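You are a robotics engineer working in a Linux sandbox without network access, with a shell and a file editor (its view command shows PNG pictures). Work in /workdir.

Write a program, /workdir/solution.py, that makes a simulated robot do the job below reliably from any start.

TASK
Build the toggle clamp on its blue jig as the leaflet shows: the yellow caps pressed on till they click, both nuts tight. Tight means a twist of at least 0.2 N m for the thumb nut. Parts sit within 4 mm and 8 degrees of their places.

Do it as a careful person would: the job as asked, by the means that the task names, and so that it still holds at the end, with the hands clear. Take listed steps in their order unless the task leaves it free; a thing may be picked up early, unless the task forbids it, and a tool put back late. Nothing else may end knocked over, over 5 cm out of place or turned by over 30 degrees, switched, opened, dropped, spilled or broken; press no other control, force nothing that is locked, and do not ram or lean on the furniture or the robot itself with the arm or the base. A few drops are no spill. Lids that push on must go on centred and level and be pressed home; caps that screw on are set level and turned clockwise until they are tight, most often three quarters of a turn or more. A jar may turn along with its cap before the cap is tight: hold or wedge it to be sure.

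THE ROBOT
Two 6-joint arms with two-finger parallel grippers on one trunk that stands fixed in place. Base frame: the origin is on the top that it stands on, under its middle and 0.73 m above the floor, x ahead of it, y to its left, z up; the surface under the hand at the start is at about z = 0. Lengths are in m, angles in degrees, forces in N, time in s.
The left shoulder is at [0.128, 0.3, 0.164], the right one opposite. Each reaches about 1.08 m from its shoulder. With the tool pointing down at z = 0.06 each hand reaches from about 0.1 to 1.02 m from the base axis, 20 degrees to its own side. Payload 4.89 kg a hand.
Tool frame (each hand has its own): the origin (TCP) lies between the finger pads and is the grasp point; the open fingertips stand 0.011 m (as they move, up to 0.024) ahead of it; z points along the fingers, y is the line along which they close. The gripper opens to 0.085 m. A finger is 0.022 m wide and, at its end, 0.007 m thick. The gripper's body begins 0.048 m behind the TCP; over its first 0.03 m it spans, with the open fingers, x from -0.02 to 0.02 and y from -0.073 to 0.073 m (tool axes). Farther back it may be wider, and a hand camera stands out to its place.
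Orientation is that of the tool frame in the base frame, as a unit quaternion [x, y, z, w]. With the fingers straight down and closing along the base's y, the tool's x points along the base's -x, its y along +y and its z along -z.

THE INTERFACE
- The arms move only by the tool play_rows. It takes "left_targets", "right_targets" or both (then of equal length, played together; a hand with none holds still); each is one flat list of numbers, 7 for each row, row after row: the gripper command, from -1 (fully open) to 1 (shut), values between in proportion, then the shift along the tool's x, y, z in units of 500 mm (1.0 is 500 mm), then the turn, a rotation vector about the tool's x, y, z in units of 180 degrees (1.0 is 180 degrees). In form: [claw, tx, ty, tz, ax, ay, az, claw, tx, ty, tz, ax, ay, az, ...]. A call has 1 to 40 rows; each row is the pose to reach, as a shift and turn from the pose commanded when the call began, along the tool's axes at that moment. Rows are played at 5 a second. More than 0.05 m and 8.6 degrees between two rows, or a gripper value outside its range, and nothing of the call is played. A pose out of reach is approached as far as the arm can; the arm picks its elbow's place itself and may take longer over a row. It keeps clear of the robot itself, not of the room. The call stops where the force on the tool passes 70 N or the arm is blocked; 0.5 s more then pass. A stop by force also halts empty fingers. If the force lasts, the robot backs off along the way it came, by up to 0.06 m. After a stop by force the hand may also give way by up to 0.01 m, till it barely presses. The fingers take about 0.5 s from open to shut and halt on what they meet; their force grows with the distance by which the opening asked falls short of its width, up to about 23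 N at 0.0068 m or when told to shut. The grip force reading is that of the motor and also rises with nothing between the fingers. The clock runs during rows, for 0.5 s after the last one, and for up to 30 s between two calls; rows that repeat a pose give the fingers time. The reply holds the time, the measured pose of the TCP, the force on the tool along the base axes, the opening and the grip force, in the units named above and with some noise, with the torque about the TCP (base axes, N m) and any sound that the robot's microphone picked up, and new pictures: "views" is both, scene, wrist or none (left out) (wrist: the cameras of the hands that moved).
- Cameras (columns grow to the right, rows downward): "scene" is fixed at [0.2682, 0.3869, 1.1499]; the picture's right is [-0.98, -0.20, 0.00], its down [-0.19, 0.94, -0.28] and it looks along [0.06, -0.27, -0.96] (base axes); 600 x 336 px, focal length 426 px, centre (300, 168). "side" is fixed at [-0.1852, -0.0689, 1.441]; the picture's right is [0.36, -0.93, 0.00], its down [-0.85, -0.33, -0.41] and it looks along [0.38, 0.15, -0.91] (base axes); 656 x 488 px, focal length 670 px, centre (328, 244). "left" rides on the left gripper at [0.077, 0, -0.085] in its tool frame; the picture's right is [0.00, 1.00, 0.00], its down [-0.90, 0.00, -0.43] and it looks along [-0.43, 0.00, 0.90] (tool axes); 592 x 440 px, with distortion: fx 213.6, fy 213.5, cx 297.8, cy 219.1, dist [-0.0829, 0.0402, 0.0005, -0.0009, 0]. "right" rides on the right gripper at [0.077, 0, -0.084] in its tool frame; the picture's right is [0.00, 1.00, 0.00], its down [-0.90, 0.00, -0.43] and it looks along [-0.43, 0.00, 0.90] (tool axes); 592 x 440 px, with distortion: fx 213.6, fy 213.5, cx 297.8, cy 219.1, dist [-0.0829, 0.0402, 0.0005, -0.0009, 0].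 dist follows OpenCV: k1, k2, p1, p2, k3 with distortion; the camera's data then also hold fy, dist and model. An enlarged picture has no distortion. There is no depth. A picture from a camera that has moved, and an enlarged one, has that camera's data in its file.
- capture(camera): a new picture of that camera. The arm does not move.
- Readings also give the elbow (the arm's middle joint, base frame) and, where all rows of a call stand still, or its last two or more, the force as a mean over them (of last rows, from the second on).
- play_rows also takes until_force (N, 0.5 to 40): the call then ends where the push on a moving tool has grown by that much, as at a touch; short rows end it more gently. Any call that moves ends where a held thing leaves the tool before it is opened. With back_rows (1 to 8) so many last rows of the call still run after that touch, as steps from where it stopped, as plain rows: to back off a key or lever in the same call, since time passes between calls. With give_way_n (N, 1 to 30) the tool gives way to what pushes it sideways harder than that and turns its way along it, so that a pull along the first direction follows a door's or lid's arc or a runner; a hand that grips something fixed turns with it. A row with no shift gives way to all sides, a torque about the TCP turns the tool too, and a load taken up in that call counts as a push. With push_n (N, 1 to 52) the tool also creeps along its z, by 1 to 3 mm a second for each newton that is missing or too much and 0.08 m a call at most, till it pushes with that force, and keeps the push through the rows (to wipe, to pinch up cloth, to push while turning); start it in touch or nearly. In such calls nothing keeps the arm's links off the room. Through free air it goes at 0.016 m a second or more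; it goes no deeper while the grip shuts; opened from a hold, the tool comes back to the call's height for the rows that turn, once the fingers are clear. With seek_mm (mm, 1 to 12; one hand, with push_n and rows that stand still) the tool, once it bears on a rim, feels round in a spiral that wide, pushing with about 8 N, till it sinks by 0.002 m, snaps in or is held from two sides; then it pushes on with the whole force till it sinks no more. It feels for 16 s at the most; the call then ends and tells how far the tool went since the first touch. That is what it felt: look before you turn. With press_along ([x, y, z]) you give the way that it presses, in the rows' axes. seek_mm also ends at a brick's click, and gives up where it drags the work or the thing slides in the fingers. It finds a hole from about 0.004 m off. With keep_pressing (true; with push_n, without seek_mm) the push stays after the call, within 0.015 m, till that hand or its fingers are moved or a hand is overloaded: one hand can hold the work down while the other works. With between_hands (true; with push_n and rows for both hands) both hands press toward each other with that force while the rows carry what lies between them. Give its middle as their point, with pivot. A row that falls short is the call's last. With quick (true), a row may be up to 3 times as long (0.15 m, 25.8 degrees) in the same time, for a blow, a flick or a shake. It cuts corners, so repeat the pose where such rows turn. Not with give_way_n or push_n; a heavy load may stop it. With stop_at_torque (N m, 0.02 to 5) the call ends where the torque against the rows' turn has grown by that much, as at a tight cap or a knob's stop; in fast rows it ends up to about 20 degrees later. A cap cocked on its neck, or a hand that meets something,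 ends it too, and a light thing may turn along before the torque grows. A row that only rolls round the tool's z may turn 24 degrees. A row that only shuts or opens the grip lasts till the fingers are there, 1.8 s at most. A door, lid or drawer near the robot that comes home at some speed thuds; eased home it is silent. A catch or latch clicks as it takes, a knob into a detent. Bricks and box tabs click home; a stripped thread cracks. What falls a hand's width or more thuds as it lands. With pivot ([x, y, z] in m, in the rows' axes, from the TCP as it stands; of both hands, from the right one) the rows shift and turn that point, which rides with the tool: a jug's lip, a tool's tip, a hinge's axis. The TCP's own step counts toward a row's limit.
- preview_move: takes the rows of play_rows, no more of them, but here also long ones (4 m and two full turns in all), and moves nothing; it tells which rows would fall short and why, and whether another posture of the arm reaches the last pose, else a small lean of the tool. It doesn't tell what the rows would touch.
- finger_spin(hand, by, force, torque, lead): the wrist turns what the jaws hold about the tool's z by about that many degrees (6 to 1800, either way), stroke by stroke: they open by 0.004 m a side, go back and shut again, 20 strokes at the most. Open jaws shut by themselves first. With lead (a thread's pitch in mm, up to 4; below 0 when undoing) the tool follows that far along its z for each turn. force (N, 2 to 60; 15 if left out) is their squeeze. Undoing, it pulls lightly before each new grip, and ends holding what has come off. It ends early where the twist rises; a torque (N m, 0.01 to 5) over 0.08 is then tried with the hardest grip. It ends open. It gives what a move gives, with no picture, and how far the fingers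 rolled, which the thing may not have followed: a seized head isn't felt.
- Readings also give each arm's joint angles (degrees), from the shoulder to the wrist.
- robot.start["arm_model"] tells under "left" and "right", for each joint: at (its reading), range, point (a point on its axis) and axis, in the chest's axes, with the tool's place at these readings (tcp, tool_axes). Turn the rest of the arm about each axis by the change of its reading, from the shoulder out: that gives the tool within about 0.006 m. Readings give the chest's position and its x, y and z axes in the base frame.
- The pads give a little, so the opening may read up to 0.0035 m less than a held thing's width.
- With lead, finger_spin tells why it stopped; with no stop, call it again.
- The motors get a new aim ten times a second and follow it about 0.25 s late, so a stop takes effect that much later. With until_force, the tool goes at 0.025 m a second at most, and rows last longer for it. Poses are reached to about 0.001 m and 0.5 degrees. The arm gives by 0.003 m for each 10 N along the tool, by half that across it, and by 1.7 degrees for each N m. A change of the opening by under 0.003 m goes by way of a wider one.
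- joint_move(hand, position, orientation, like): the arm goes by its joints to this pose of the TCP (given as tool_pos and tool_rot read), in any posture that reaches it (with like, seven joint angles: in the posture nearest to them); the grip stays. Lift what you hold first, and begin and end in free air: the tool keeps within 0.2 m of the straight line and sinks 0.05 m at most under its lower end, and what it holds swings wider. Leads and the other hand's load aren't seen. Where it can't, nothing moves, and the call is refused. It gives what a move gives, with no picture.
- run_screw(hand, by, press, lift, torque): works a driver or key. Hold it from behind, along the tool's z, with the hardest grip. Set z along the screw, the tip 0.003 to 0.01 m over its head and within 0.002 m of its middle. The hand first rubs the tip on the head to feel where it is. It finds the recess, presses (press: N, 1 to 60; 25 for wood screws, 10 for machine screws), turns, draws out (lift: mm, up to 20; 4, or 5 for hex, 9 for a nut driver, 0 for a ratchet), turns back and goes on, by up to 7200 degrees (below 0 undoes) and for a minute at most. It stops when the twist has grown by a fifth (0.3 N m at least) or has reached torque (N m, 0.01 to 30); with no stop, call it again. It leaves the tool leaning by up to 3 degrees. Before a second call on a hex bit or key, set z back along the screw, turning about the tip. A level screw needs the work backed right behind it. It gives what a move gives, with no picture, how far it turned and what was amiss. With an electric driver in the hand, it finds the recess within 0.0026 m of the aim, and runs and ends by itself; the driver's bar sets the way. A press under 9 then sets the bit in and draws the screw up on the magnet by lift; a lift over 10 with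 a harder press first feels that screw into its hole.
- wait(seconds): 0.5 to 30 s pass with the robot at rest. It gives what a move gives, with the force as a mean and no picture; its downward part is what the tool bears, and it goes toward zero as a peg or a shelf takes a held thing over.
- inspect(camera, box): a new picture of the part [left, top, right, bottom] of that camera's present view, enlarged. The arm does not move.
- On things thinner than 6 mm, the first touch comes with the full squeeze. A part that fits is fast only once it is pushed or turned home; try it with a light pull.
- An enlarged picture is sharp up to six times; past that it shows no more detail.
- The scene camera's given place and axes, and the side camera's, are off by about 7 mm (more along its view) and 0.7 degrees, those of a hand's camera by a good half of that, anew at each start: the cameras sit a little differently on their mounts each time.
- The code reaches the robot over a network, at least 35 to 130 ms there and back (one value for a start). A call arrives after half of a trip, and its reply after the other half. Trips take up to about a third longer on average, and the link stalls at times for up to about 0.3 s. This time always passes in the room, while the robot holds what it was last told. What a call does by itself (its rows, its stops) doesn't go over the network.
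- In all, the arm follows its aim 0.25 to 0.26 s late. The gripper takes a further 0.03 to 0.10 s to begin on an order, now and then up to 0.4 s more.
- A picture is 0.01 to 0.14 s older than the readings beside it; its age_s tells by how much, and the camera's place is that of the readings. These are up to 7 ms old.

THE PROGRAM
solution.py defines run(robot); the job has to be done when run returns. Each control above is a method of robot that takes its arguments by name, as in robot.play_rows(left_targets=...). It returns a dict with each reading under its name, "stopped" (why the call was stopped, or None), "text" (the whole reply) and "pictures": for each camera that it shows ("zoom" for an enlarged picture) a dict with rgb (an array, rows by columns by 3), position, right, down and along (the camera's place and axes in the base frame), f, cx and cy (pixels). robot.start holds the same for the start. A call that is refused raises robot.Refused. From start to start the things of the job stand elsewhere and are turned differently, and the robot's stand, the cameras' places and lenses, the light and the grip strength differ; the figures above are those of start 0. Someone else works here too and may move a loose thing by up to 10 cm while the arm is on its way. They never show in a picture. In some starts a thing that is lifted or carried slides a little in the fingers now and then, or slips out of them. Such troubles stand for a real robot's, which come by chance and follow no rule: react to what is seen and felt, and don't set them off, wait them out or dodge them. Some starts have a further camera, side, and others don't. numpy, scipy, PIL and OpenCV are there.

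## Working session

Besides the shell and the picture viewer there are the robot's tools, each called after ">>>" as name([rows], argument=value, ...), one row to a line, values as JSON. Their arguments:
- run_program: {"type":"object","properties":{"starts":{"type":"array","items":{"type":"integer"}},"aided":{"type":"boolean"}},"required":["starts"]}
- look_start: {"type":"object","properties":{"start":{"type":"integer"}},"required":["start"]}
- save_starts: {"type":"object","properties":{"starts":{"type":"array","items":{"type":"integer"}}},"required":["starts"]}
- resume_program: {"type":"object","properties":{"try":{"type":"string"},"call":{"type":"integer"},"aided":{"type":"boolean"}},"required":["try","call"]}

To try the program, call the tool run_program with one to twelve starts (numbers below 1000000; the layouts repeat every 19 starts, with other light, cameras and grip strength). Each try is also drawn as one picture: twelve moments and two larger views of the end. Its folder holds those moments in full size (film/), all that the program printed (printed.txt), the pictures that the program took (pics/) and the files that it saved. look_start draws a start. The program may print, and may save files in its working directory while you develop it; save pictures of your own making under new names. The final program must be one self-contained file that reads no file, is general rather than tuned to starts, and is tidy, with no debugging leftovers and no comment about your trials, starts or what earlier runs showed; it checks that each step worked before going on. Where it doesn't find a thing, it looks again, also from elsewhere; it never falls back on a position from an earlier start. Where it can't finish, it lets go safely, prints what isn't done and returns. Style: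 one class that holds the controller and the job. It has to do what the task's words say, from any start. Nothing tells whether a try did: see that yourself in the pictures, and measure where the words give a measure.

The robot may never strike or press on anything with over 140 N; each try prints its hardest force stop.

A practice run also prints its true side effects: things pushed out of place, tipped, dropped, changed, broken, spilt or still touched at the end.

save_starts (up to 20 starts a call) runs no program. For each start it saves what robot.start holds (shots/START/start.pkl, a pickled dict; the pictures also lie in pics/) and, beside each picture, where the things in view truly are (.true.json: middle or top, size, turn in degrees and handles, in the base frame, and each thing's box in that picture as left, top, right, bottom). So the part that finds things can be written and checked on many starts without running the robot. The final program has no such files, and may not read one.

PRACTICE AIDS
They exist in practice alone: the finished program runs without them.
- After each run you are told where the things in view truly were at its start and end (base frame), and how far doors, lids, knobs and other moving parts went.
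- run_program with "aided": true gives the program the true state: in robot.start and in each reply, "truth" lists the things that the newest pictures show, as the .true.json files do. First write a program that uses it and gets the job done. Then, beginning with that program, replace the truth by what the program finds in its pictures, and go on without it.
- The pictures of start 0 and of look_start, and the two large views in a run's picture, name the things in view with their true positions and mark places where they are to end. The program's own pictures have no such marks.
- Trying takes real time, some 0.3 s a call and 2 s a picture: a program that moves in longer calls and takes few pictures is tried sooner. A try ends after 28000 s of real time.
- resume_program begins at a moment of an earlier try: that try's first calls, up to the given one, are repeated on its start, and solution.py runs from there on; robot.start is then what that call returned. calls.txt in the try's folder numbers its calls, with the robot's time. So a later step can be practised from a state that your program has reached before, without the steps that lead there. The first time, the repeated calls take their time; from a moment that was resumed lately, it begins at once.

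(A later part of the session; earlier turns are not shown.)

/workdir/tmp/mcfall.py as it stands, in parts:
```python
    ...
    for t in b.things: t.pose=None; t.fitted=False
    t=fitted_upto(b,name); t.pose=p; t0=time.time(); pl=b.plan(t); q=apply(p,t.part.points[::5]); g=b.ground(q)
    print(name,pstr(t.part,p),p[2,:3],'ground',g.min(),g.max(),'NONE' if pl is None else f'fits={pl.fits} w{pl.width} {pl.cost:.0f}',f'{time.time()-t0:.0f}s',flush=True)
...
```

```bash
cd /workdir; sed -i 's/t.pose=p; t0=time.time()/t.pose=p; t.cornered=len(sys.argv)>2; t0=time.time()/' tmp/mcfall.py; ls tmp/noplan*.pkl; for i in $(ls tmp/noplan*.pkl); do (SOL=tmp/cand2.py timeout 400 python tmp/mcfall.py 1 $i > $i.out 2>&1 &) ; done; sed -n 1,400p dev/p5_job.py
```

```text
tmp/noplan1.pkl


# ---------------------------------------------------------------- the job

SIDES = {"left": 1, "right": -1}
OTHER = {"left": "right", "right": "left"}
OPEN = 85
MARGIN, ROBOT_MARGIN = 6.0, 17.0  # room kept round the arm, and on top of that from the robot itself
HOVER = 55  # how far short of a grip the hand takes its last look
THREAD_PITCH, THREAD_LENGTH = 1.25, 7.5
SPIN_TORQUE, FIRM_TORQUE, TIGHT_TORQUE = 0.4, 0.34, 0.2  # N m: where spinning ends, what is aimed at, what is asked
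LENS = shift(77, 0, -85) @ turn(-25.5 * Y) @ turn(90 * Z)  # a hand camera's nominal pose in the tool frame

# The robot's mast, which stands between its arms.
POLE = spheres(((0, 0, 10), (0, 0, 50), 50, 2), ((-20, 0, 100), (48, 0, 100), 32, 3),
               ((-8, 0, 90), (-170, 0, 740), 28, 22), ((-130, -40, 850), (-130, 40, 850), 65, 2))

# The workplace in the jig's frame: raised flats as middle, half size and height, then the walls and the leaflet.
FLATS = [((30, 60.5), (380, 160), BOARD_TOP), ((30, 37.4), (134.4, 96.9), JIG_TOP)]
SIDE_WALL, BACK_WALL, LEAFLET_END, LEAFLET_FOOT = -595, 437, -40, 237

# The leaflet's steps: the part, its height over the jig, how far above that it meets its pins, and what locates it.
STEPS = [("foot", foot_shape, 0, 9, [("jig", LEFT_STUD), ("jig", RIGHT_STUD)]),
         ("arm", arm_shape, 5, 40, [("foot", LEFT_STUD), ("jig", 0.8 * ARM_END)]),
         ("link", link_shape, 5, 40, [("foot", RIGHT_STUD), ("jig", LINK_PIN)]),
         ("handle", handle_shape, 15, 19, [("arm", ARM_PIN), ("link", LINK_PIN)]),
         ("left cap", cap_shape, 27, 9, [("arm", ARM_PIN)]),
         ("right cap", cap_shape, 27, 9, [("link", LINK_PIN)]),
         ("strap", strap_shape, 17, 28, [("foot", LEFT_STUD), ("foot", RIGHT_STUD)]),
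         ("left nut", nut_shape, 33.2, 11.8, [("foot", LEFT_STUD)]),
         ("right nut", nut_shape, 33.2, 11.8, [("foot", RIGHT_STUD)])]


class ClampBuilder:
    """Finds the kit with the hand cameras and puts the clamp together, part by part."""

    def __init__(self, robot):
        self.robot, self.reading = robot, robot.start
        chest = np.array(robot.start["chest position"])
        self.arm = {hand: arm_figures(robot.start["arm_model"][hand], chest) for hand in SIDES}
        self.aims = {hand: self.tool(hand) for hand in SIDES}
        self.jaws = dict.fromkeys(SIDES, OPEN)
        self.mount = dict.fromkeys(SIDES, np.eye(4))
        self.hand, self.load = "right", None
        self.jig = Record(name="jig", part=jig_shape(), pose=None, fitted=True)
        shapes = {make: make() for _, make, *_ in STEPS}
        self.things = [Record(name=name, part=shapes[make], level=level, rise=rise, anchors=anchors,
                              pose=None, fitted=False, strayed=False, cornered=False)
                       for name, make, level, rise, anchors in STEPS]
        self.named = {thing.name: thing for thing in [self.jig, *self.things]}
        self.parked = {hand: self.arm_at(hand, self.parking(hand)) for hand in SIDES}
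        self.mirages = []  # parts and places where a closer look or a grip didn't find them
        self.barred = []  # hands and grips that proved out of reach or didn't hold
        self.twists = {}  # the twist that each fitted nut bore, in N m
        self.snapped = False

    # ------------------------------------------------------------ moving

    @property
    def aim(self):
        """The pose last commanded to the working hand."""
        return self.aims[self.hand]

    @aim.setter
    def aim(self, pose):
        self.aims[self.hand] = pose

    def call(self, control, **arguments):
        reply = getattr(self.robot, control)(**arguments)
        if "left_tool_pos" in reply:
            self.reading = reply
        for sound in re.findall(r"snap|click|pop", str(reply.get("heard"))):
            self.snapped = sound != "pop"
        return reply

    def tool(self, hand=None):
        hand = hand or self.hand
        pose = shift(*1000 * np.array(self.reading[hand + "_tool_pos"]))
        pose[:3, :3] = Rotation.from_quat(self.reading[hand + "_tool_rot"]).as_matrix()
        return pose

    def width(self):
        return 1000 * self.reading[self.hand + "_gripper_width"]

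    def rows(self, poses):
        """The poses as the working hand's rows."""
        rows, spin = [], np.zeros(3)
        for pose in poses:
            step = inverse(self.aim) @ pose
            vector = rotation_vector(step)
            spin = min((vector, vector - 360 * unit(vector)), key=lambda other: length(other - spin))
            rows += [1 - 2 * self.jaws[self.hand] / OPEN, *step[:3, 3] / 500, *spin / 180]
        return {self.hand + "_targets": list(map(float, rows))}

    def reachable(self, poses):
        """Whether the robot finds that it can follow the poses, as far as rows can express their turn."""
        turned = np.cumsum([length(rotation_vector(inverse(a) @ b)) for a, b in zip([self.aim, *poses], poses)])
        poses = poses[:np.searchsorted(turned, 330)]
        return "short" not in self.call("preview_move", **self.rows(poses[::-1 - len(poses) // 40][::-1]))["text"]

    def play(self, poses, **options):
        """Plays the poses as rows. Returns why the arm stopped early, or None."""
        for first in range(0, len(poses), 20):
            batch = poses[first:first + 20]
            reply = self.call("play_rows", **self.rows(batch), **options)
            stopped = reply["stopped"] or ("out of reach" if "short by" in reply["text"] else None)
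            if "row's line" in str(stopped):
                line = [pose for a, b in zip([self.aim, *batch], batch) for pose in [a, *straight(a, b, 0.1)]]
                self.aim = min(line, key=lambda pose: length((pose - self.tool())[:3, 3]))
            else:
                self.aim = self.tool() if stopped else batch[-1]
            if self.load and ("left the tool" in str(stopped) or not self.holding(self.load.width)):
                self.lose_load()
                return "the hand is empty"
            if stopped:
                return stopped
        return None

    def set_jaws(self, opening):
        self.jaws[self.hand] = opening
        self.play([self.aim])

    def parking(self, hand):
        return hand_down(self.arm[hand].base + (320, -135 * SIDES[hand], 440))

    def arm_at(self, hand, tool):
        """An arm as spheres. Where its posture is unknown, its base stands for it."""
        joints = posture(self.arm[hand], tool)
        if joints is None:
            return np.array([[*self.arm[hand].base, 200]])
        return np.vstack(arm_spheres(self.arm[hand], tool, joints))

    def clearance(self, hand, tool, other_arm):
        """The arm's room to spare from itself, the other arm and the furniture; below zero where it can't go."""
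        joints = posture(self.arm[hand], tool)
        if joints is None or abs(joints.roll) > 168 or abs(joints.bearing) > 160:
            return -100.0
        inner, middle, outer = arm_spheres(self.arm[hand], tool, joints)
        moving = np.vstack([inner[6:], middle, outer])
        gaps = [min(gap(outer, inner), gap(outer[7:], middle[:11]), gap(moving, other_arm)) - ROBOT_MARGIN,
                gap(moving, POLE), (moving[:-1, 2] - moving[:-1, 3]).min()]
        if self.load:
            carried = apply(tool @ self.load.held, self.load.thing.part.points[::60])
            gaps.append(gap(np.c_[carried, np.zeros(len(carried))], np.vstack([inner, other_arm, POLE])))
        if self.jig.pose is not None:
            (x, y, _), z, radius = apply(inverse(self.jig.pose), moving[:, :3]).T, moving[:, 2], moving[:, 3]
            leaflet = np.maximum.reduce([0.866 * (LEAFLET_FOOT - y) + 0.5 * z, x - LEAFLET_END, z - 270])
            gaps += [(np.minimum(x - SIDE_WALL, BACK_WALL - y) - radius).min() - 3, (leaflet - radius)[:-1].min()]
        return min(gaps)

    def safe_height(self, tool):
        """The height at which a hand turned like this, and what it holds, pass over everything on the bench."""
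        lowest = (gripper_shape(round(self.width())).points @ tool[2, :3]).min()
        if self.load:
            lowest = min(lowest, (apply(self.load.held, self.load.thing.part.points) @ tool[2, :3]).min())
        tops = [apply(pose, part.points)[:, 2].max() for part, pose in self.bodies()]
        return max([58.0, *tops]) + 12 - lowest

    def routes(self, goal):
        """Lists of poses that lead over the things on the bench to the goal with the arm clear."""
        hand, arm, start = self.hand, self.arm[self.hand], self.aim
        room = functools.partial(self.clearance, hand, other_arm=self.arm_at(OTHER[hand], self.aims[OTHER[hand]]))
        if room(goal) < MARGIN / 2:
            return
        height, least = max(self.safe_height(start), self.safe_height(goal)), min(MARGIN / 2, room(start)) - 2

        def way_out(pose):
            rise = max(0, height - pose[2, 3])
            up = max([shift(z=rise) @ pose, pose @ shift(z=rise / min(pose[2, 2], -0.5))],
                     key=lambda up: min(room(up), 12))
            out = max([up] + [shift(*way) @ up for way in circle((0, 0), 70)[::5]], key=lambda out: min(room(out), 25))
            return [pose] + (straight(pose, up, 30) if rise else []) + (straight(up, out, 35) if out is not up else [])
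        leaving, arriving = way_out(start), way_out(goal)[::-1]
        hubs = [hand_down(arm.base + (x, -y * SIDES[hand], z), yaw)
                for x, y, z in ((330, 230, 0), (380, 120, 160), (300, 380, 60)) for yaw in (0, 90, -90)]
        for stops in [[]] + [[hub] for hub in hubs]:
            stops = [leaving[-1], *stops, arriving[0]]
            poses = leaving[1:] + [pose for a, b in zip(stops, stops[1:]) for pose in sweep(arm, a, b)] + arriving[1:]
            if all(room(pose) > least for pose in poses):
                yield poses

    def travel(self, goal, onward=()):
        """Moves through free air to the goal, if the onward poses are in reach too. Returns whether it got there."""
        for tolerance in (2.5, 5):
            routes = itertools.islice(self.routes(goal), 3)
            poses = next((poses for poses in routes if self.reachable([*poses, *onward])), None)
            if poses is None or self.play(poses + [goal]):
                return False
            error = inverse(goal) @ self.tool()
            if length(error[:3, 3]) < tolerance and length(rotation_vector(error)) < tolerance / 2.5:
                # The arm lands with some scatter, so one reading corrects the commanded pose only in part.
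                self.aim = goal @ shift(*0.3 * error[:3, 3]) @ turn(0.3 * rotation_vector(error))
                return True
            self.aim = self.tool()
        return False

    def glide(self, goal, step=10.0, **options):
        """A short straight move. Returns why the arm stopped early, or None."""
        return self.play(straight(self.aim, goal, step), **options)

    def park(self):
        goal = self.parking(self.hand)
        return length((self.aim - goal)[:3, 3]) < 20 or self.travel(goal)

    def use(self, hand):
        """Makes this the working hand, with the other one parked."""
        self.hand = OTHER[hand]
        if not self.park():
            raise RuntimeError(f"the {self.hand} arm could not be parked")
        self.hand = hand

    # ------------------------------------------------------------ the bench

    def ground(self, points, grow=0.0):
        """The height of the table, the board or the jig under the points."""
        local = apply(inverse(self.jig.pose), points)[:, :2]
        heights = [top * (np.abs(local - middle) < np.add(half, grow)).all(1) for middle, half, top in FLATS]
        return np.max(heights, axis=0)

    def bodies(self, but=None):
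        """The shape and pose of each thing that is known to lie on the bench."""
        return [(thing.part, thing.pose) for thing in self.named.values()
                if thing.pose is not None and thing is not but]

    def clamp(self):
        """The shape and pose of the jig and of each part that is fitted."""
        return [(thing.part, thing.pose) for thing in self.named.values() if thing.fitted]

    def surroundings(self, point, but):
        """Points on the ground and on the other things round a point."""
        fine, coarse = np.mgrid[-40:41:2.5, -40:41:2.5], np.mgrid[-150:151:9, -150:151:9]
        grid = np.hstack([fine.reshape(2, -1), coarse.reshape(2, -1)]).T
        grid = np.c_[grid + point[:2], np.zeros(len(grid))]
        grid[:, 2] = self.ground(grid, 2.5)
        things = np.vstack([apply(pose, part.points) for part, pose in self.bodies(but)])
        things = things[(things[:, 2] > self.ground(things) + 1) & (np.abs(things - point) < 150).all(1)]
        return Record(ground=grid, things=things)

    def overlaps(self, thing, pose):
        """Whether the part would take up the room of another one, whose pose is only rough while it is loose."""
        points, middle = apply(pose, thinned(thing.part.points, 200)), apply(pose, thing.part.centre)
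        for other in self.things:
            if other is not thing and other.pose is not None \
                    and length(apply(other.pose, other.part.centre) - middle) < other.part.radius + thing.part.radius:
                gaps = cdist(points, apply(other.pose, other.part.points)).min(1)
                if (gaps < 2.5).mean() > 0.5 or not other.fitted and (gaps < 5).mean() > 0.35:
                    return True
        return False

    def seat(self, thing):
        """Where the part belongs, by the parts that locate it."""
        hosts = [(self.named[host], flat(point)) for host, point in thing.anchors]
        found = np.array([apply(host.pose if host.fitted else self.seat(host), point) for host, point in hosts])
        drawn = np.array([point for _, point in hosts]) * (len(hosts) > 1)
        yaw = heading(found[-1] - found[0]) - heading(drawn[-1] - drawn[0])
        return shift(*found.mean(0)[:2], JIG_TOP + thing.level) @ turn(yaw * Z) @ shift(*-drawn.mean(0))

    # ------------------------------------------------------------ looking

    def look(self, point, radius):
        """An enlarged picture of the room round a point."""
        lens, tool = self.robot.start["pictures"][self.hand], self.tool()
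        local, size = apply(inverse(tool @ LENS), point), np.array(lens["rgb"].shape[1::-1])
        half = size / size[1] * np.clip(lens["f"] * radius / local[2], size[1] / 12, size[1] / 2)
        middle = np.clip(local[:2] / local[2] * lens["f"] + (lens["cx"], lens["cy"]), half, size - half)
        box = np.r_[middle - half, middle + half].round().tolist()
        picture = self.call("inspect", camera=self.hand, box=box)["pictures"]["zoom"]
        axes = Rotation.from_matrix(np.c_[picture["right"], picture["down"], picture["along"]])
        tool[:3, :3] = axes.as_matrix() @ LENS[:3, :3].T
        return Record(rgb=picture["rgb"], f=picture["f"], centre=np.array([picture["cx"], picture["cy"]]) - 0.5,
                      nominal=tool @ LENS, camera=tool @ LENS @ self.mount[self.hand], tool=tool,
                      gripper=gripper_shape(round(self.width())), known=[], cache={})

    def look_from(self, point, radius, distance, yaw, pitch=0):
        """Looks at a point from this side, or from the nearest that the hand can take. Returns the view, or None."""
        back = shift(0.18 * distance - LENS[0, 3], 0, -distance - LENS[2, 3])
        for aside, lean in itertools.product((0, 30, -30, 180, 60, -60, 90, -90, 135, -135), (0, -15, 15)):
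            if self.travel(hand_down(point, yaw + aside, pitch + lean) @ back):
                return self.look(point, radius)
        return None

    def find_jig(self):
        """The jig's pose, looked for from one place after another over the bench."""
        jig, scope = self.jig.part, scope_round((0, 0, BOARD_TOP), np.inf, 4)
        for hand, x, y in (("right", 330, 0), ("left", 330, 200), ("right", 330, -250), ("right", 450, 0)):
            self.use(hand)
            view = self.look_from((x, y, 0), 400, 420, 0)
            poses = [refine(jig, pose, [view], (8, 6, 4, 3, 2, 2), (20, 20, 3, 0.5, 0.5, 10))
                     for pose in itertools.islice(match_outline(view, jig, 0 * Z, scope) if view else [], 4)]
            for pose in sorted(poses, key=lambda pose: -likeness(jig, pose, view))[:1]:
                if likeness(jig, pose, view) > 0.4:
                    return shift(*pose[:2, 3], JIG_TOP) @ turn(heading(pose[:3, 0]) * Z)
        raise RuntimeError("the jig was not found")

    def survey(self, nudge=(0, 0)):
        """Views of the working hand's side of the bench."""
        side, ahead = SIDES[self.hand], heading(self.jig.pose[:3, 1])
        points = [apply(self.jig.pose, (30 - side * out + nudge[0], 35 + nudge[1], -20)) for out in (30, 190, 350)]
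        views = [self.look_from(point, 215, 370, ahead + 90 * side) for point in points]
        return [view for view in views if view]

    def calibrate(self, far_views):
        """Learns how the working hand's camera sits on its mount, from views of the jig."""
        jig, ahead = self.jig, heading(self.jig.pose[:3, 1])
        views = [self.look_from(apply(jig.pose, (x, y, 0)), 90, 195, ahead + yaw * SIDES[self.hand], pitch)
                 for x, y, yaw, pitch in ((30, 50, 140, -10), (-10, 30, 60, 12), (30, 20, 0, -25), (70, 50, -70, 12))]
        views = [view for view in views if view]
        if len(views) >= 3:
            jig.pose, self.mount[self.hand] = calibrate_camera(jig.part, jig.pose, views + far_views)
        if len(views) < 3 or min(edge_support(jig.part, jig.pose, view) for view in views) < 0.4:
            raise RuntimeError(f"the {self.hand} camera's views of the jig don't agree")

    def discount_fitted(self, views):
        """Keeps the edges of the labels, the jig and the fitted parts from being taken for a loose part's."""
        for view in views:
            if not view.known:
                view.known, view.cache = [(labels_shape(), self.jig.pose), *self.clamp()], {}

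    def sightings(self, part, view, tilts, scope):
        """Rough poses at which the view seems to show the part, each set down. The leaflet's pictures don't count."""
        def possible(pose):
            points = apply(pose, thinned(part.points, 60))
            x, y, _ = apply(inverse(self.jig.pose), points).T
            return (((x < LEAFLET_END - 30) & (y > LEAFLET_FOOT)).mean() < 0.15
                    and in_sight(view, points, ()).mean() > 0.6 and colour_support(part, pose, view) > 0.4)
        poses = [pose for tilt in tilts for pose in itertools.islice(
            filter(possible, match_outline(view, part, tilt, scope)), 1 if len(tilts) > 20 else 2 if any(tilt) else 4)]
        sightings = []
        for pose in poses:
            low = toward_camera(view, part, pose, self.misfit(part, pose))
            high = self.lowered(view, part, toward_camera(view, part, low, 40))
            sightings += [low, high] if high[2, 3] > low[2, 3] + 6 else [low]
        return sightings

    def lowered(self, view, part, pose):
        """The pose moved down the line of sight till the part meets the ground or the clamp."""
        for _ in range(5):
            step = self.misfit(part, pose)
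            pose = toward_camera(view, part, pose, step)
            if step > -1.5:
                break
        return pose

    def air_under(self, points):
        """How far each point is above the ground or from the clamp and the jig's posts."""
        gaps = points[:, 2] - self.ground(points, 3)
        if gaps.max() > 0 and self.ground(points, 30).max() == JIG_TOP:
            rests = np.vstack([apply(pose, part.points) for part, pose in self.clamp()])
            gaps = np.minimum(gaps, cKDTree(rests[rests[:, 2] > JIG_TOP + 1]).query(points)[0] - 1.5)
        return gaps

    def misfit(self, part, pose):
        """How far a part would have to rise, or to sink (below zero), to come to rest."""
        points = apply(pose, thinned(part.points, 800))
        return max(0.0, (self.ground(points, -3) - points[:, 2]).max()) - max(0.0, self.air_under(points).min())

    def doubt(self, part, pose, tolerance):
        """1 for a part that could rest like this, more for one that is sunk, afloat or out of balance."""
        points = apply(pose, thinned(part.points, 800))
        gaps = self.air_under(points)
        feet = cv2.convexHull(points[gaps < max(0, gaps.min()) + 6, :2].astype(np.float32))
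        overhang = -cv2.pointPolygonTest(feet, tuple(points.mean(0)[:2]), True)
        return 1 + (self.misfit(part, pose) / tolerance) ** 2 + min(1.0, max(0, overhang - 4) / 15) ** 2

    def credit(self, thing, pose, views):
        """How well the views bear out this pose of a loose part, and whether the part could lie like that."""
        if self.overlaps(thing, pose):
            return 0.0
        borne = np.mean([likeness(thing.part, pose, view, self.clamp()) for view in views])
        return borne / self.doubt(thing.part, pose, 12 if len(views) == 1 else 5)

    def candidates(self, part, view, views, stage):
        """Poses of a part that a view suggests, each with its likeness in all views that show it.

        The stages try the part upright, then fallen over, then at any tilt on the jig, then at any tilt anywhere.
        """
        def fitted(pose, view):
            fits = [refine(part, pose, [view], reaches, (10, 10, 3, 10, 10, 10)) for reaches in rough_reaches(part)]
            return max(fits, key=lambda fit: edge_support(part, fit, view))
        if (part.name, stage) not in view.cache:
            view.cache[part.name, stage] = found = []
            tilts = [part.leans, part.falls, all_tilts(part), all_tilts(part)][stage]
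            middle, reach = (apply(self.jig.pose, (30, 37, 6)), 175) if stage == 2 else (5 * Z, np.inf)
            for pose in self.sightings(part, view, tilts, scope_round(middle, reach, 2.5)):
                pose = fitted(pose, view)
                if likeness(part, pose, view) > 0.25:
                    pose = fitted(toward_camera(view, part, pose, self.misfit(part, pose)), view)
                    scores = [likeness(part, pose, view, self.clamp())]
                    scores += [likeness(part, fitted(pose, other), other, self.clamp()) for other in views
                               if other is not view and visible_edges(other, part, pose)[1] > 0.8] or [0.7 * scores[0]]
                    found.append((pose, np.mean(scores) / self.doubt(part, pose, 12)))
        return view.cache[part.name, stage]

    def search(self, thing, views):
        """The likeliest pose of a loose part in wide views, or None."""
        part, best, best_rank = thing.part, None, 0
        self.discount_fitted(views)
        for stage, enough in enumerate((0.62, 0.45, 0.38, 0)):
            for view in views:
                for pose, score in self.candidates(part, view, views, stage) if best_rank < 0.65 else ():
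```

```bash
cd /workdir; sed -n 400,867p dev/p5_job.py
```

```text
                for pose, score in self.candidates(part, view, views, stage) if best_rank < 0.65 else ():
                    middle = apply(pose, part.centre)
                    refuted = sum(seen is part and length(middle - at) < 25 for seen, at in self.mirages)
                    rank = score * (0.85 if stage else 1) * 0.7 ** refuted
                    if score > 0.27 and rank > best_rank and not self.overlaps(thing, pose):
                        best, best_rank = pose, rank
            if best_rank > enough:
                break
        return best

    def take_stock(self, views):
        """Finds all loose parts anew, the most distinct ones first."""
        loose = [thing for thing in self.things if not thing.fitted]
        for thing in loose:
            thing.pose = None
        order = ("handle", "foot", "arm", "link", "nut", "cap", "strap")
        for thing in sorted(loose, key=lambda thing: order.index(thing.part.name)):
            thing.pose = self.search(thing, views)

    def ranked_fits(self, thing, poses, views):
        """Fits a loose part to close views from each of the poses. Returns pairs of pose and credit, the best first."""
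        self.discount_fitted(views)
        fits = [refine(thing.part, pose, views, (*reaches, 0.7, 0.5), (10, 10, 5, 15, 15, 15), self.clamp())
                for pose in poses for reaches in rough_reaches(thing.part)]
        return sorted(((pose, self.credit(thing, pose, views)) for pose in fits), key=lambda fit: -fit[1])

    def best_fit(self, thing, poses, views):
        """The best fit from these poses and from their look-alikes, and its credit."""
        part, pose = thing.part, self.ranked_fits(thing, poses, views)[0][0]
        turns = [0 * Z, 180 * Z, 180 * pose[:3, 0], 12 * X, -12 * X, 12 * Y, -12 * Y]
        return self.ranked_fits(thing, [turn(vector, apply(pose, part.centre)) @ pose for vector in turns], views)[0]

    def guesses(self, thing, view):
        """The poses that a close view suggests for a part that may lie in any way round its last known place."""
        part, (x, y, z) = thing.part, apply(thing.pose, thing.part.centre)
        level = max(self.ground(np.array([[x, y, z]]))[0], z - 15)
        scope = scope_round((x, y, level), part.radius + 45, 1.5)
        poses = self.sightings(part, view, part.leans + part.falls + all_tilts(part), scope)
        if part.period == 0:
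            # From above, a round part on its side looks much the same whichever way it points.
            drum = part.probes["yellow"][:, :3].mean(0)
            poses += [turn(yaw * Z, apply(pose, drum)) @ pose
                      for pose in poses if abs(pose[2, 2]) < 0.1 for yaw in range(30, 360, 30)]
        return [toward_camera(view, part, pose, self.misfit(part, pose) + rise)
                for pose, _ in self.ranked_fits(thing, poses, [view])[:6] for rise in (0, 8)]

    def examine(self, thing):
        """Looks closely at where a loose part was last seen, twice if in doubt. Returns the views if it is there."""
        part, middle = thing.part, apply(thing.pose, thing.part.centre)
        plan = self.plan(thing)
        reaches = {hand: length((middle - self.arm[hand].base)[:2]) for hand in SIDES}
        nearest = min(SIDES, key=lambda hand: abs(reaches[hand] - 450) - 150 * (hand == self.hand))
        self.use(plan.hand if plan else nearest)
        yaw = facing(plan.pick) if plan else 0
        aside = np.copysign(100, wrap(facing(self.aim) - yaw))
        views, poses, score = [], [], 0
        for side in (yaw + aside, yaw - aside / 4):
            view = self.look_from(apply(thing.pose, part.centre), part.radius + 35, 170 + part.radius, side, -12)
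            if view is None:
                break
            views.append(view)
            pose, score = self.best_fit(thing, [thing.pose], views)
            if score < 0.68:
                poses += self.guesses(thing, view)
                pose, score = self.best_fit(thing, [pose, *poses], views)
            if score > 0.3:
                thing.pose = toward_camera(view, part, pose, self.misfit(part, pose) * (len(views) == 1))
            if not 0.3 < score < 0.68:
                break
        if score > 0.42:
            return views
        self.mirages.append((part, middle))
        return None

    def locate(self, thing):
        """Finds a loose part: where it was, then round there, then all over the bench. Returns close views of it."""
        for attempt in range(thing.strayed, 5):
            if attempt == 1 and thing.pose is not None:
                view = self.look_from(apply(thing.pose, thing.part.centre), 190, 330, facing(self.aim))
                thing.pose = self.search(thing, [view] if view else [])
            elif attempt:
                views = []
                for hand in (self.hand, OTHER[self.hand]):
                    self.use(hand)
                    views += self.survey([(0, 0), (0, 0), (70, -70), (-70, 50)][attempt - 1])
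                self.take_stock(views)
            close_views = thing.pose is not None and self.examine(thing)
            if close_views:
                thing.strayed = False
                return close_views
        raise RuntimeError(f"the {thing.name} was not found")

    # ------------------------------------------------------------ planning

    def hand_cost(self, hand, tool, width, around):
        """How awkward it is to have the hand there with its jaws round this width; infinite where it can't be."""
        lean = np.degrees(np.arccos(np.clip(-tool[2, 2], -1, 1)))
        if lean > MOST_LEAN or any(by == hand and length((pose - tool)[:3, 3]) < 12
                                   and length(rotation_vector(inverse(pose) @ tool)) < 20 for by, pose in self.barred):
            return np.inf
        floor, things = (hand_gap(apply(inverse(tool), points), width, width + 7)
                         for points in (around.ground, around.things))
        if min(floor, things) < 0.8:
            return np.inf
        room = np.inf
        for back in (0, HOVER, 90):
            room = min(room, self.clearance(hand, tool @ shift(z=-back), self.parked[OTHER[hand]]))
            if room < MARGIN:
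                return np.inf
        return lean / 10 + max(0, 30 - room) ** 2 / 50 + max(0, 5 - things)

    def wrist_cost(self, hand, tool):
        """A small cost for rolling the wrist from where it is now."""
        now, then = (posture(self.arm[hand], pose) for pose in (self.aims[hand], tool))
        return abs(then.roll - now.roll) / 200 if now and then else 0.0

    def best_tool(self, hand, tools, width, around):
        """The handiest of these tool poses, and its cost."""
        costs = [self.hand_cost(hand, tool, width, around) for tool in tools]
        costs = [cost + self.wrist_cost(hand, tool) if cost < np.inf else cost for cost, tool in zip(costs, tools)]
        return tools[np.argmin(costs)], min(costs)

    def handiest(self, hand, part, pose, way, around):
        """The best tool pose for holding a part at this pose in this way, and its cost."""
        if part.period == 0:
            # Grips on a round part are set level, and square to the edges that it may lie against.
            level = np.cross(Z, pose[:3, 2]) if abs(pose[2, 2]) < 0.97 else self.jig.pose[:3, 0]
            pose = pose @ turn(heading(level @ pose[:3, :3]) * Z)
        return self.best_tool(hand, [variant @ inverse(way.held) for variant in alike(part, pose)], way.width, around)

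    def plan(self, thing):
        """The best way to pick a part up: so that the same hand can fit it, else so that it can be laid down better."""
        part, seat = thing.part, self.seat(thing)
        here, there = (self.surroundings(apply(pose, part.centre), thing) for pose in (thing.pose, seat))
        best, least = None, np.inf
        for way in holds(part) + (rough_holds(part, thing.pose) if thing.cornered else []):
            if way.cost >= least or part.period and (thing.pose[2, :3] @ way.held[2, :3]) > 0:
                continue
            for hand in SIDES:
                pick, cost = self.handiest(hand, part, thing.pose, way, here)
                cost += way.cost + 2 * (hand != self.hand)
                if cost >= least:
                    continue
                place, onward = self.handiest(hand, part, seat, way, there) if way.fits else set_upright(part, way)
                if cost + onward < least and hand_gap(apply(way.held, part.points), way.width + 2, way.width + 7) > 0:
                    least = cost + onward
                    best = Record(hand=hand, pick=pick, place=place, width=way.width, fits=way.fits, cost=least)
        return best

    def free_spots(self, part):
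        """Points on the board, the roomiest and nearest first."""
        spots = apply(self.jig.pose, [(30 + side * out, y, BOARD_TOP - JIG_TOP)
                                      for side in (1, -1) for out in range(190, 320, 30) for y in range(-30, 160, 30)])
        taken = np.vstack([apply(pose, body.points[::10]) for body, pose in self.bodies()])
        room = cdist(spots[:, :2], taken[:, :2]).min(1) - part.radius
        way = np.linalg.norm((spots - self.aim[:3, 3])[:, :2], axis=1)
        return spots[np.argsort(way / 25 - np.minimum(room, 45))][:20]

    # ------------------------------------------------------------ handling

    def holding(self, width):
        return abs(self.width() - width + 1) < 4

    def lose_load(self):
        """Notes that the part has left the fingers, and where to look for it first."""
        load, self.load, self.jaws[self.hand] = self.load, None, OPEN
        print(f"The {load.thing.name} left the fingers and has to be picked up again.")
        part, pose = load.thing.part, self.tool() @ load.held
        for place in (load.origin, self.seat(load.thing)):
            if length((apply(pose, part.centre) - apply(place, part.centre))[:2]) < 40:
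                load.thing.pose = place
                return
        points = apply(pose, part.points)
        load.thing.pose, load.thing.strayed = shift(z=(self.ground(points) - points[:, 2]).max()) @ pose, True

    def pick(self, thing):
        """Finds a loose part and grips it. Returns whether it is in the hand and can be fitted as it is held."""
        part, views, steady = thing.part, self.locate(thing), False
        for _ in range(30):
            plan = self.plan(thing)
            if plan is None:
                return False
            self.use(plan.hand)
            above = plan.pick @ shift(z=-HOVER)
            step = inverse(self.aim) @ above
            poised = steady and length(step[:3, 3]) < 15 and length(rotation_vector(step)) < 20
            if not (self.reachable([above, plan.pick]) if poised else self.travel(above, [plan.pick])):
                self.barred.append((plan.hand, plan.pick))
                continue
            if poised:
                if self.grasp(thing, plan):
                    return plan.fits
                break
            views = [*views[-2:], self.look(apply(thing.pose, part.centre), part.radius + 12)]
            pose, score = self.best_fit(thing, [thing.pose], views)
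            if min(score, self.credit(thing, pose, views[-1:])) < 0.38:
                break
            thing.pose, steady = pose, True
        self.mirages.append((part, apply(thing.pose, part.centre)))
        thing.strayed = True
        return False

    def grasp(self, thing, plan):
        """Feels its way down round the part and shuts the jaws. Returns whether they hold the expected width."""
        above, near = plan.pick @ shift(z=-HOVER), plan.pick @ shift(z=-18)
        around = self.surroundings(plan.pick[:3, 3], thing)
        points = apply(inverse(plan.pick), np.vstack([around.ground, around.things]))
        spare = next((spare for spare in (18, 14, 10) if hand_gap(points, plan.width, plan.width + spare) > 0.8), 7)
        self.jaws[self.hand] = min(OPEN, plan.width + spare)
        self.glide(above)
        self.play(straight(above, near, 10) + straight(near, plan.pick, 2), until_force=4)
        if length((self.aim - plan.pick)[:3, 3]) < 2.5:
            self.set_jaws(0)
            if self.holding(plan.width):
                held = inverse(self.tool()) @ thing.pose
                held[1, 3] = (inverse(plan.pick) @ thing.pose)[1, 3]
                self.load = Record(thing=thing, width=plan.width, held=held, origin=thing.pose, place=plan.place)
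                thing.pose = None
                return True
        if not plan.fits:
            self.barred.append((plan.hand, plan.pick))
        self.release(plan.width + spare)
        return False

    def release(self, opening):
        """Opens the jaws a little and draws the hand away."""
        self.load = None
        self.set_jaws(min(OPEN, opening))
        self.glide(shift(z=45) @ self.aim)
        self.jaws[self.hand] = OPEN
        self.glide(shift(z=15) @ self.aim)

    def put_down(self):
        """Lays the held part on a free spot of the board, as upright as the hold allows."""
        load, thing = self.load, self.load.thing
        self.travel(placed_at(self.aim, (*self.aim[:2, 3], self.safe_height(self.aim))))
        if self.load:
            self.check_load()
        lying = set_upright(thing.part, load)[0]
        for spot in self.free_spots(thing.part):
            tools = [shift(*spot) @ turn(yaw * Z) @ lying @ inverse(load.held) for yaw in range(0, 360, 30)]
            tool, cost = self.best_tool(self.hand, tools, load.width, self.surroundings(spot, thing))
            if self.load and cost < np.inf and self.travel(shift(z=20) @ tool):
                self.glide(tool, 1.5, until_force=3)
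                yaw = heading((tool @ load.held)[:3, 0])
                thing.pose = shift(*spot) @ turn(yaw * Z) @ shift(*-thing.part.centre[:2])
                self.release(load.width + 12)
            if self.load is None:
                return
        raise RuntimeError(f"there is no place to put the {thing.name} down")

    def make_room(self, thing):
        """Checks the loose parts next to one that can't be gripped, and lays those that are really there elsewhere."""
        points = apply(thing.pose, thing.part.points[::10])
        for other in self.things:
            if other is not thing and not other.fitted and other.pose is not None \
                    and cdist(points[:, :2], apply(other.pose, other.part.points[::10])[:, :2]).min() < 30:
                if self.examine(other):
                    self.pick(other)
                else:
                    other.pose = None
                if self.load:
                    self.put_down()

    def check_load(self):
        """Measures how the part lies in the hand. Returns whether it was seen there."""
        load, part, others = self.load, self.load.thing.part, self.bodies()
        view = self.look(apply(self.tool() @ load.held, part.centre), part.radius + 8)

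        def fitted(slip):
            pose = view.tool @ slip @ load.held
            for reaches in ((3, 2, 1.5), (1, 0.7, 0.5)):
                pose = refine(part, pose, [view], reaches, (1, 1, 1, 2, 2, 2), others)
            return pose, likeness(part, pose, view, others)
        pose, score = fitted(np.eye(4))
        if score < 0.6:
            slips = [shift(x, 0, z) @ turn(pitch * Y, (0, 0, 18))
                     for x, z, pitch in itertools.product((0, -5, 5), (0, 5), (0, -10, 10, -22, 22))]
            if len(part.blank):
                slips.append(turn(180 * Y, apply(load.held, part.centre)))
            slid, slid_score = max(map(fitted, slips), key=lambda fit: fit[1])
            if slid_score > score + 0.08:
                pose, score = slid, slid_score
        if score > 0.3:
            load.held = inverse(view.tool) @ pose
        return score > 0.3

    # ------------------------------------------------------------ fitting

    def fit(self, thing):
        """Carries the held part to its seat and makes it fast there. Returns whether that was done."""
        part, seat, load = thing.part, self.seat(thing), self.load
        around, up, goal = self.surroundings(apply(seat, part.centre), thing), shift(z=thing.rise + 7), load.place
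        for _ in range(2):
            if not (self.travel(up @ goal) and self.check_load()):
                return False
            goal = min((variant @ inverse(load.held) for variant in alike(part, seat)),
                       key=lambda tool: length(rotation_vector(inverse(goal) @ tool)))
            if not self.fits_as_held(goal, around) or self.glide(up @ goal):
                return False
            self.snapped = False
            if self.insert(thing, goal) and (part.name != "cap" or self.press_home()):
                return self.screw_on(thing) if part.name == "nut" else self.let_go(thing)
            if not self.load or self.glide(shift(z=(up @ goal - self.aim)[2, 3]) @ self.aim, 5):
                return False
        return False

    def fits_as_held(self, goal, around):
        """Whether the hand has room at the goal, however the part has shifted. A nut must lie on the tool's axis."""
        load = self.load
        if load.thing.part.name == "nut" and (length(apply(load.held, load.thing.part.centre)[:2]) > 1.6
                                              or angle_between(load.held[:3, 2], -Z) > 5):
            return False
        points = apply(inverse(goal), np.vstack([around.ground, around.things]))
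        return angle_between(goal[:3, 2], -Z) < 45 and hand_gap(points, load.width, load.width + 4) > -1

    def insert(self, thing, goal):
        """Lowers the held part over its pins, feeling for them if it meets a rim. Returns whether it got down."""
        allowed = {"nut": THREAD_LENGTH + 1, "cap": 3.5}.get(thing.part.name, 1.8)
        entry = thing.rise - 6
        heights = np.r_[np.arange(thing.rise + 3, entry, -1), np.arange(entry, 3, -2.5), np.arange(3, -2.1, -1)]
        for feeling in (False, True):
            if feeling:
                self.play([self.aim] * 3, push_n=10, seek_mm=3, press_along=(-self.aim[2, :3]).tolist())
                self.aim = self.tool()
                goal = placed_at(goal, (*self.tool()[:2, 3], goal[2, 3]))
            below = heights[heights < self.aim[2, 3] - goal[2, 3]]
            if self.load:
                self.play([shift(z=z) @ goal for z in np.unique(below)[::-1]], until_force=8)
            if not self.load or self.tool()[2, 3] - goal[2, 3] < allowed:
                break
        return bool(self.load) and self.tool()[2, 3] - goal[2, 3] < allowed

    def press_home(self):
        """Presses the held cap down, a little harder each time, till it clicks."""
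        for force in (12, 16, 21):
            if self.load and not self.snapped:
                self.glide(shift(z=-2 - force / 2.5) @ self.aim, 0.7, until_force=force)
        return self.snapped

    def spin(self, degrees):
        """Turns the nut between the fingers, clockwise from above. Returns whether that ended early."""
        lead = np.copysign(THREAD_PITCH, degrees)
        reply = self.call("finger_spin", hand=self.hand, by=degrees, lead=lead, torque=SPIN_TORQUE)
        self.aim, self.jaws[self.hand] = self.tool(), self.width()
        return bool(reply["stopped"])

    def wring(self):
        """Turns the nut on in steps with the hardest grip, and lets go. Returns the most twist that it bore at rest.

        What the fingers can pass on rises and falls as they slide over the knurl, so the steps span more than a notch.
        """
        opening, start, most = self.jaws[self.hand], self.aim, 0.0
        self.set_jaws(0)
        for angle in range(3, 46, 3):
            stopped = self.play([start @ turn(angle * Z)])
            most = max(most, self.reading[self.hand + "_ft_torque"][2])
            if stopped or most > FIRM_TORQUE:
                break
        self.set_jaws(opening)
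        self.glide(start)
        return most

    def screw_on(self, thing):
        """Runs the nut down its stud till it is tight on the strap. A nut that won't go down is taken off again.

        Fingers that slip short of a firm twist still move the nut a little with each stroke, so they get more rounds.
        """
        part, seat, load, height = thing.part, self.seat(thing), self.load, THREAD_LENGTH
        self.load, twist, rounds = None, 0.0, 0
        for degrees in [360] + [900] * 8:
            stiff = self.spin(degrees)
            expected = max(0, height - THREAD_PITCH * self.reading["fingers rolled"] / 360)
            view = self.look(apply(seat, part.centre), 30)
            fits = [refine(part, shift(z=z) @ seat, [view], (3, 2, 2, 1.5, 1, 0.7, 0.5), (3, 3, 5, 0.5, 0.5, 1))
                    for z in (expected, (expected + height) / 2, height)]
            thing.pose = max(fits, key=lambda pose: likeness(part, pose, view))
            height = thing.pose[2, 3] - seat[2, 3]
            if likeness(part, thing.pose, view) < 0.4 or height > expected + 3 or stiff and height > 2:
                return self.take_off(load)
            seat[:2, 3] = thing.pose[:2, 3]  # the foot has some play in the jig, so the stud wanders
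            self.glide(hand_down(thing.pose[:3, 3] + (6.5 + tip_reach(load.width)) * Z, facing(self.aim)))
            if height < 2 and (stiff or expected == 0):
                twist, rounds = self.wring(), rounds + 1
                if twist > (FIRM_TORQUE if rounds < 3 else TIGHT_TORQUE):
                    break
        if height > 2:
            return self.take_off(load)
        self.release(load.width + 10)
        thing.fitted, self.twists[thing.name] = True, twist
        return True

    def take_off(self, load):
        """Unscrews a nut that went on badly, and holds it again."""
        for _ in range(5):
            self.spin(-900)
            if self.holding(load.width):
                self.load, self.jaws[self.hand], load.thing.pose = load, 0, None
                return False
        self.release(load.width + 10)
        raise RuntimeError(f"the {load.thing.name} could be neither tightened nor taken off")

    def let_go(self, thing):
        """Leaves the part in its seat. Returns whether it is seen to sit there, at once or from another side."""
        part, seat = thing.part, self.seat(thing)
        self.release(self.width() + 8)
        middle, others = apply(seat, part.centre), self.bodies(thing)
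        views = [self.look(middle, part.radius + 8)]
        for aside in (90, -180, None):
            thing.pose = refine(part, seat, views, (3, 2, 1.5, 1, 0.7, 0.5), (3, 3, 3, 3, 3, 3), others)
            seated = (length(apply(thing.pose, part.centre) - middle) < 2.5
                      and apart(part, thing.pose, seat) < 2.5 + part.radius / 30)
            if seated and np.mean([likeness(part, thing.pose, view, others) for view in views]) > 0.4:
                thing.pose = refine(part, seat, views, (1.5, 1, 0.7, 0.5), (1, 1, 0.01, 0.01, 0.01, 1), others)
                thing.fitted = True
                break
            if aside:
                view = self.look_from(middle, part.radius + 15, 150 + part.radius, facing(self.aim) + aside, -12)
                views += [view] if view else []
        return thing.fitted

    # ------------------------------------------------------------ the whole job

    def prepare(self):
        """Finds the jig, calibrates both hand cameras on it and finds the loose parts."""
        self.jig.pose, views = self.find_jig(), []
        for hand in (self.hand, OTHER[self.hand]):
            self.use(hand)
            far_views = self.survey()
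            self.calibrate(far_views)
            views += far_views
        self.take_stock(views)

    def build(self, thing):
        """Fits one part, with a new grip whenever it slips, moves or won't go in as it is held."""
        for _ in range(16):
            if self.pick(thing) and self.fit(thing):
                return
            if self.load:
                self.put_down()
            elif not thing.strayed and self.plan(thing) is None:
                self.make_room(thing)
                thing.cornered = True
        raise RuntimeError(f"the {thing.name} could not be fitted")

    def clear_hands(self):
        if self.load:
            self.put_down()
        self.use(OTHER[self.hand])

    def run(self):
        try:
            self.prepare()
            for thing in self.things:
                self.build(thing)
        except (RuntimeError, self.robot.Refused) as trouble:
            print(f"Stopped: {trouble}.")
        try:
            self.clear_hands()
        except (RuntimeError, self.robot.Refused) as trouble:
            print(f"The hands are not clear: {trouble}.")
        missing = [f"fitting the {thing.name}" for thing in self.things if not thing.fitted]
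        missing += [f"tightening the {name}" for name, twist in self.twists.items() if twist <= TIGHT_TORQUE]
        if missing:
            print(f"Not done: {', '.join(missing)}.")
        else:
            twists = " and ".join(f"{twist:.2f}" for twist in self.twists.values())
            print(f"The clamp is built: both caps clicked, and the nuts are tight at {twists} N m.")
```

```bash
cd /workdir; sleep 60; cat tmp/noplan1.pkl.out; cat dev/t_flip.py; cat dev/fl; cat dev/t_dev.py | head -80
```

```text
strap [265.3 225.8  22.3] y-155 t136 [-0.   -0.69 -0.72] ground 10.0 10.0 fits=False w22.432017171463315 162 3s
left cap [239.8 -44.7  18. ] y50 t90 [-0.88 -0.47  0.  ] ground 10.0 10.0 fits=False w19.284708734785987 158 4s
strap [212.1 -14.3  17.8] y-83 t39 [ 0.09 -0.62  0.78] ground 0.0 10.0 fits=False w20.194025311950725 144 1s
strap [467.3 120.7  22.4] y-154 t133 [-0.   -0.73 -0.68] ground 10.0 10.0 fits=False w13.344873469985174 164 3s
import sys
real_holds, real_upright = holds, set_upright
def steep_holds(part):
    ways = [w for w in real_holds(part) if abs(angle_between(-inverse(w.held)[:3, 2], Z) - PITCH[0]) < 1 and w.width == part.grips[0].width]
    return ways
def over(part, way):
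    tool = inverse(way.held)
    hand = apply(tool, [(x, y, end) for x0, x1, _, y1, end in hand_boxes(way.width, way.width + 12) for x in (x0, x1) for y in (y1, -y1)])
    slant, axis = angle_between(-tool[:3, 2], Z), unit(np.cross(Z, tool[:3, 2]))
    pose = turn((slant + TIP[0]) * axis) @ shift(*-part.centre)
    bottom = (part.points @ pose[2, :3]).min()
    fall = max(0, bottom + 1.5 - (hand @ pose[2, :3]).min())
    return shift(z=fall - bottom - pose[2, 3]) @ pose, fall / 2
TIP = [66]; PITCH = [45]
class Flipper(Dev):
    def __init__(self, robot):
        super().__init__(robot); self.truth = []; self.now = None
    def call(self, control, **k):
        r = super().call(control, **k)
        if control == 'inspect' and 'truth' in r:
            T = r['truth']; self.truth = T['things'] if isinstance(T, dict) else T
        return r
    def look(self, point, radius):
        v = super().look(point, radius); v.tag = sys._getframe(2 if sys._getframe(1).f_code.co_name == 'look_from' else 1).f_code.co_name
        v.state['truth'] = [(t['name'], t.get('centre'), t.get('yaw'), t.get('tilt')) for t in self.truth]
        if v.tag in ('locate', 'examine') and self.now:
            print('      truth', [(np.round(1000 * np.array(c)).tolist(), y, tl) for n, c, y, tl in v.state['truth'] if n.split()[-1] == self.now.part.name])
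        return v
    def search(self, thing, views):
        p = super().search(thing, views)
        if len(views) == 1: print(f'   [{self.n}] search v{views[0].index}', thing.name, pstr(thing.part, p))
        return p
    def fit(self, thing):
        self.put_down(); print('   RECOVERED', thing.name); return True
    def run(self):
        global holds, set_upright
        self.prepare()
        for name, tip in (('left cap', 45), ('right cap', 45), ('right nut', 45)):
            thing = self.now = self.named[name]; TIP[0] = tip; PITCH[0] = 45
            try:
                holds, set_upright = steep_holds, over
                self.pick(thing)
                if not self.load:
                    holds, set_upright = real_holds, real_upright
                    self.build(thing)
                    holds, set_upright = steep_holds, over
                    self.pick(thing)
                if self.load: self.put_down()
                if 'cap' in name:
                    PITCH[0] = 120; self.pick(thing)
                    if self.load: self.put_down()
                holds, set_upright = real_holds, real_upright
                print('   TUMBLED', name)
                self.build(thing)
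            except RuntimeError as e:
                print('FAILED', e)
        self.clear_hands()
def run(robot):
    b = Flipper(robot)
    try: b.run()
    except Exception:
        import traceback; print(traceback.format_exc()); raise
    finally: b.snapshot(); print('end', b.n, b.reading['clock'], round(time.time() - T0), 'cpu', round(time.process_time())); b.dump()
#!/bin/sh
r=$1; shift
for s in "$@"; do echo == $s; sed 's/  */ /g; s/\[ /[/g; s/\.0\b//g' /workdir/runs/${r}_start$s/log.txt | grep -v "^stock foot\|load v.* True 0.[6-9]\|fit v.*\(pick\|examine\).* 0\.[6-9][0-9] \[[^]]*\] \[\|examine [a-z ]* 1 .* 0\.[0-3][0-9] \[[^ ]*\] \[\|PUT DOWN\|==\|STOP" | python3 -c "
import sys,re
last=None
for l in sys.stdin:
    l=l.rstrip()
    if 'truth' in l:
        t=[int(x) for x in re.findall(r', (\d+)\)',l) if int(x)>5]; last=t; continue
    print(l[:120]+(f'   was {last}' if 'grasp' in l else ''))
"; done


import pickle, time, builtins, os
np.set_printoptions(suppress=True, precision=2, linewidth=200)
_log = open('log.txt', 'w')
def print(*a):
    builtins.print(*a, file=_log, flush=True)
def pstr(part, pose):
    return 'None' if pose is None else f"{apply(pose, part.centre).round(1)} y{heading(pose[:3, 0]):.1f} t{angle_between(pose[:3, 2], Z):.1f}"
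class Dev(ClampBuilder):
    def __init__(self, robot):
        super().__init__(robot); self.log = []; self.n = 0; self.states = {}; self.trace = False
    def look(self, point, radius):
        import sys
        v = super().look(point, radius); v.opening = round(self.width()); v.hand = self.hand
        f = sys._getframe(1); f = f.f_back if f.f_code.co_name == 'look_from' else f
        v.tag = f.f_code.co_name; v.call = self.n; v.index = len(self.log); v.fits = []
        v.state = {t.name: t.pose for t in self.named.values()}; v.held = self.load and (self.load.thing.name, self.load.held)
        for old in self.log[-40:-12]: old.cache.clear()
        self.log.append(v); return v
    def call(self, control, **k):
        r = super().call(control, **k); self.n += 1; m = re.search(r'\(row.*?degrees', r.get('text', '')); self.why = control[:4] + (m[0] if m else '')
        if m and control == 'play_rows': print(f'   [{self.n}] SHORT', m[0])
        if 'seek_mm' in k: print(f'   [{self.n}] SEEK', r['text'][-300:].split('head pan')[-1].replace('\n', ' | '))
        if r.get('stopped') and "row's line" not in r['stopped'] and 'torque asked' not in r['stopped']: print(f'   [{self.n}] STOP', control, r['stopped'][:110])
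        if self.trace is not False:
            if not self.trace: self.grip = r[self.hand + '_finger_force']
            self.trace.append(f'{100 * self.twist():.0f}')
        for line in r.get('text', '').split('\n'):
            if 'sound' in line or 'heard' in line: print(f'   [{self.n}] SOUND', line)
        return r
    def travel(self, goal, onward=()):
        n = self.n; had = self.load; ok = super().travel(goal, onward)
        if not ok and self.n > n and self.load is had: print(f'   [{self.n}] travel failed', self.hand, goal[:3, 3], round(heading(-goal[:3, 0])), self.tool()[:3, 3], self.why)
        return ok
    def best_fit(self, thing, poses, views):
        p, s = super().best_fit(thing, poses, views); views[-1].fits.append((thing.name, p))
        print(f'   [{self.n}] fit v{views[-1].index} {views[-1].tag}', thing.name, len(poses), pstr(thing.part, p), f'{s:.2f}', np.array([likeness(thing.part, p, v, self.clamp()) for v in views]), p[2, :3])
        return p, s
    def take_stock(self, views):
        super().take_stock(views)
        print('stock', '; '.join(f'{t.name} {pstr(t.part, t.pose)}' for t in self.things if not t.fitted))
    def grasp(self, thing, plan):
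        ok = super().grasp(thing, plan)
        print(f'   [{self.n}] grasp', thing.name, self.hand, f'fits {plan.fits} cost {plan.cost:.1f} yaw {heading(-plan.pick[:3, 0]):.0f} lean {angle_between(plan.pick[:3, 2], -Z):.0f} w {self.width():.1f}', ok)
        return ok
    def check_load(self):
        h = self.load.held; ok = super().check_load(); v = self.log[-1]; part = self.load.thing.part
        v.fits.append((self.load.thing.name, v.tool @ self.load.held))
        print(f'   [{self.n}] load v{v.index}', ok, f'{likeness(part, v.tool @ self.load.held, v, self.bodies()):.2f}', apply(self.load.held, part.centre) - apply(h, part.centre), rotation_vector(self.load.held @ inverse(h)), f'w {self.width():.1f}')
        return ok
    def let_go(self, thing):
        seat = self.seat(thing); n = len(self.log); ok = super().let_go(thing); part = thing.part
        p = refine(part, seat, self.log[n:], (3, 2, 1.5, 1, 0.7, 0.5), (3, 3, 3, 3, 3, 3), self.bodies(thing))
        for v in self.log[n:]: v.fits.append((thing.name, p))
        print(f'   [{self.n}] verified v{n}+{len(self.log) - n - 1}', thing.name, ok, f'apart {apart(part, p, seat):.1f}', np.array([likeness(part, p, v, self.bodies(thing)) for v in self.log[n:]]), (thing.pose - seat)[:3, 3]); return ok
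    def insert(self, thing, goal):
        n = self.n; ok = super().insert(thing, goal)
        print(f'   [{self.n}] insert', thing.name, ok, 'calls', self.n - n, (self.tool() - goal)[:3, 3], self.reading[self.hand + '_contact_force']); return ok
    def spin(self, degrees):
        ok = super().spin(degrees)
        print(f'   [{self.n}] spin', degrees, ok, self.reading.get('fingers rolled'), self.tool()[:3, 3], f'w {self.width():.1f}'); return ok
    def wring(self):
        self.trace = []; ok = super().wring(); print(f'   [{self.n}] wring', ok, 'grip', self.grip, ' '.join(self.trace)); self.trace = False; return ok
    def twist(self): return self.reading[self.hand + '_ft_torque'][2]
    def screw_on(self, thing):
        seat = self.seat(thing); ok = super().screw_on(thing)
        print(f'   [{self.n}] screwed', thing.name, ok, thing.pose is not None and (thing.pose - seat)[:3, 3]); return ok
    def lose_load(self):
        t = self.load.thing; super().lose_load(); print(f'   [{self.n}] LOST', t.name, self.tool()[:3, 3], pstr(t.part, t.pose))
    def put_down(self):
        t = self.load.thing; super().put_down(); print(f'   [{self.n}] PUT DOWN', t.name, pstr(t.part, t.pose))
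    def fits_as_held(self, goal, around):
        ok = super().fits_as_held(goal, around)
        if not ok: print('   NOT AS HELD', apply(self.load.held, self.load.thing.part.centre), angle_between(goal[:3, 2], -Z))
        return ok
    def plan(self, thing):
        p = super().plan(thing)
        if p is None: print('   NO PLAN', thing.name, pstr(thing.part, thing.pose))
        return p
```

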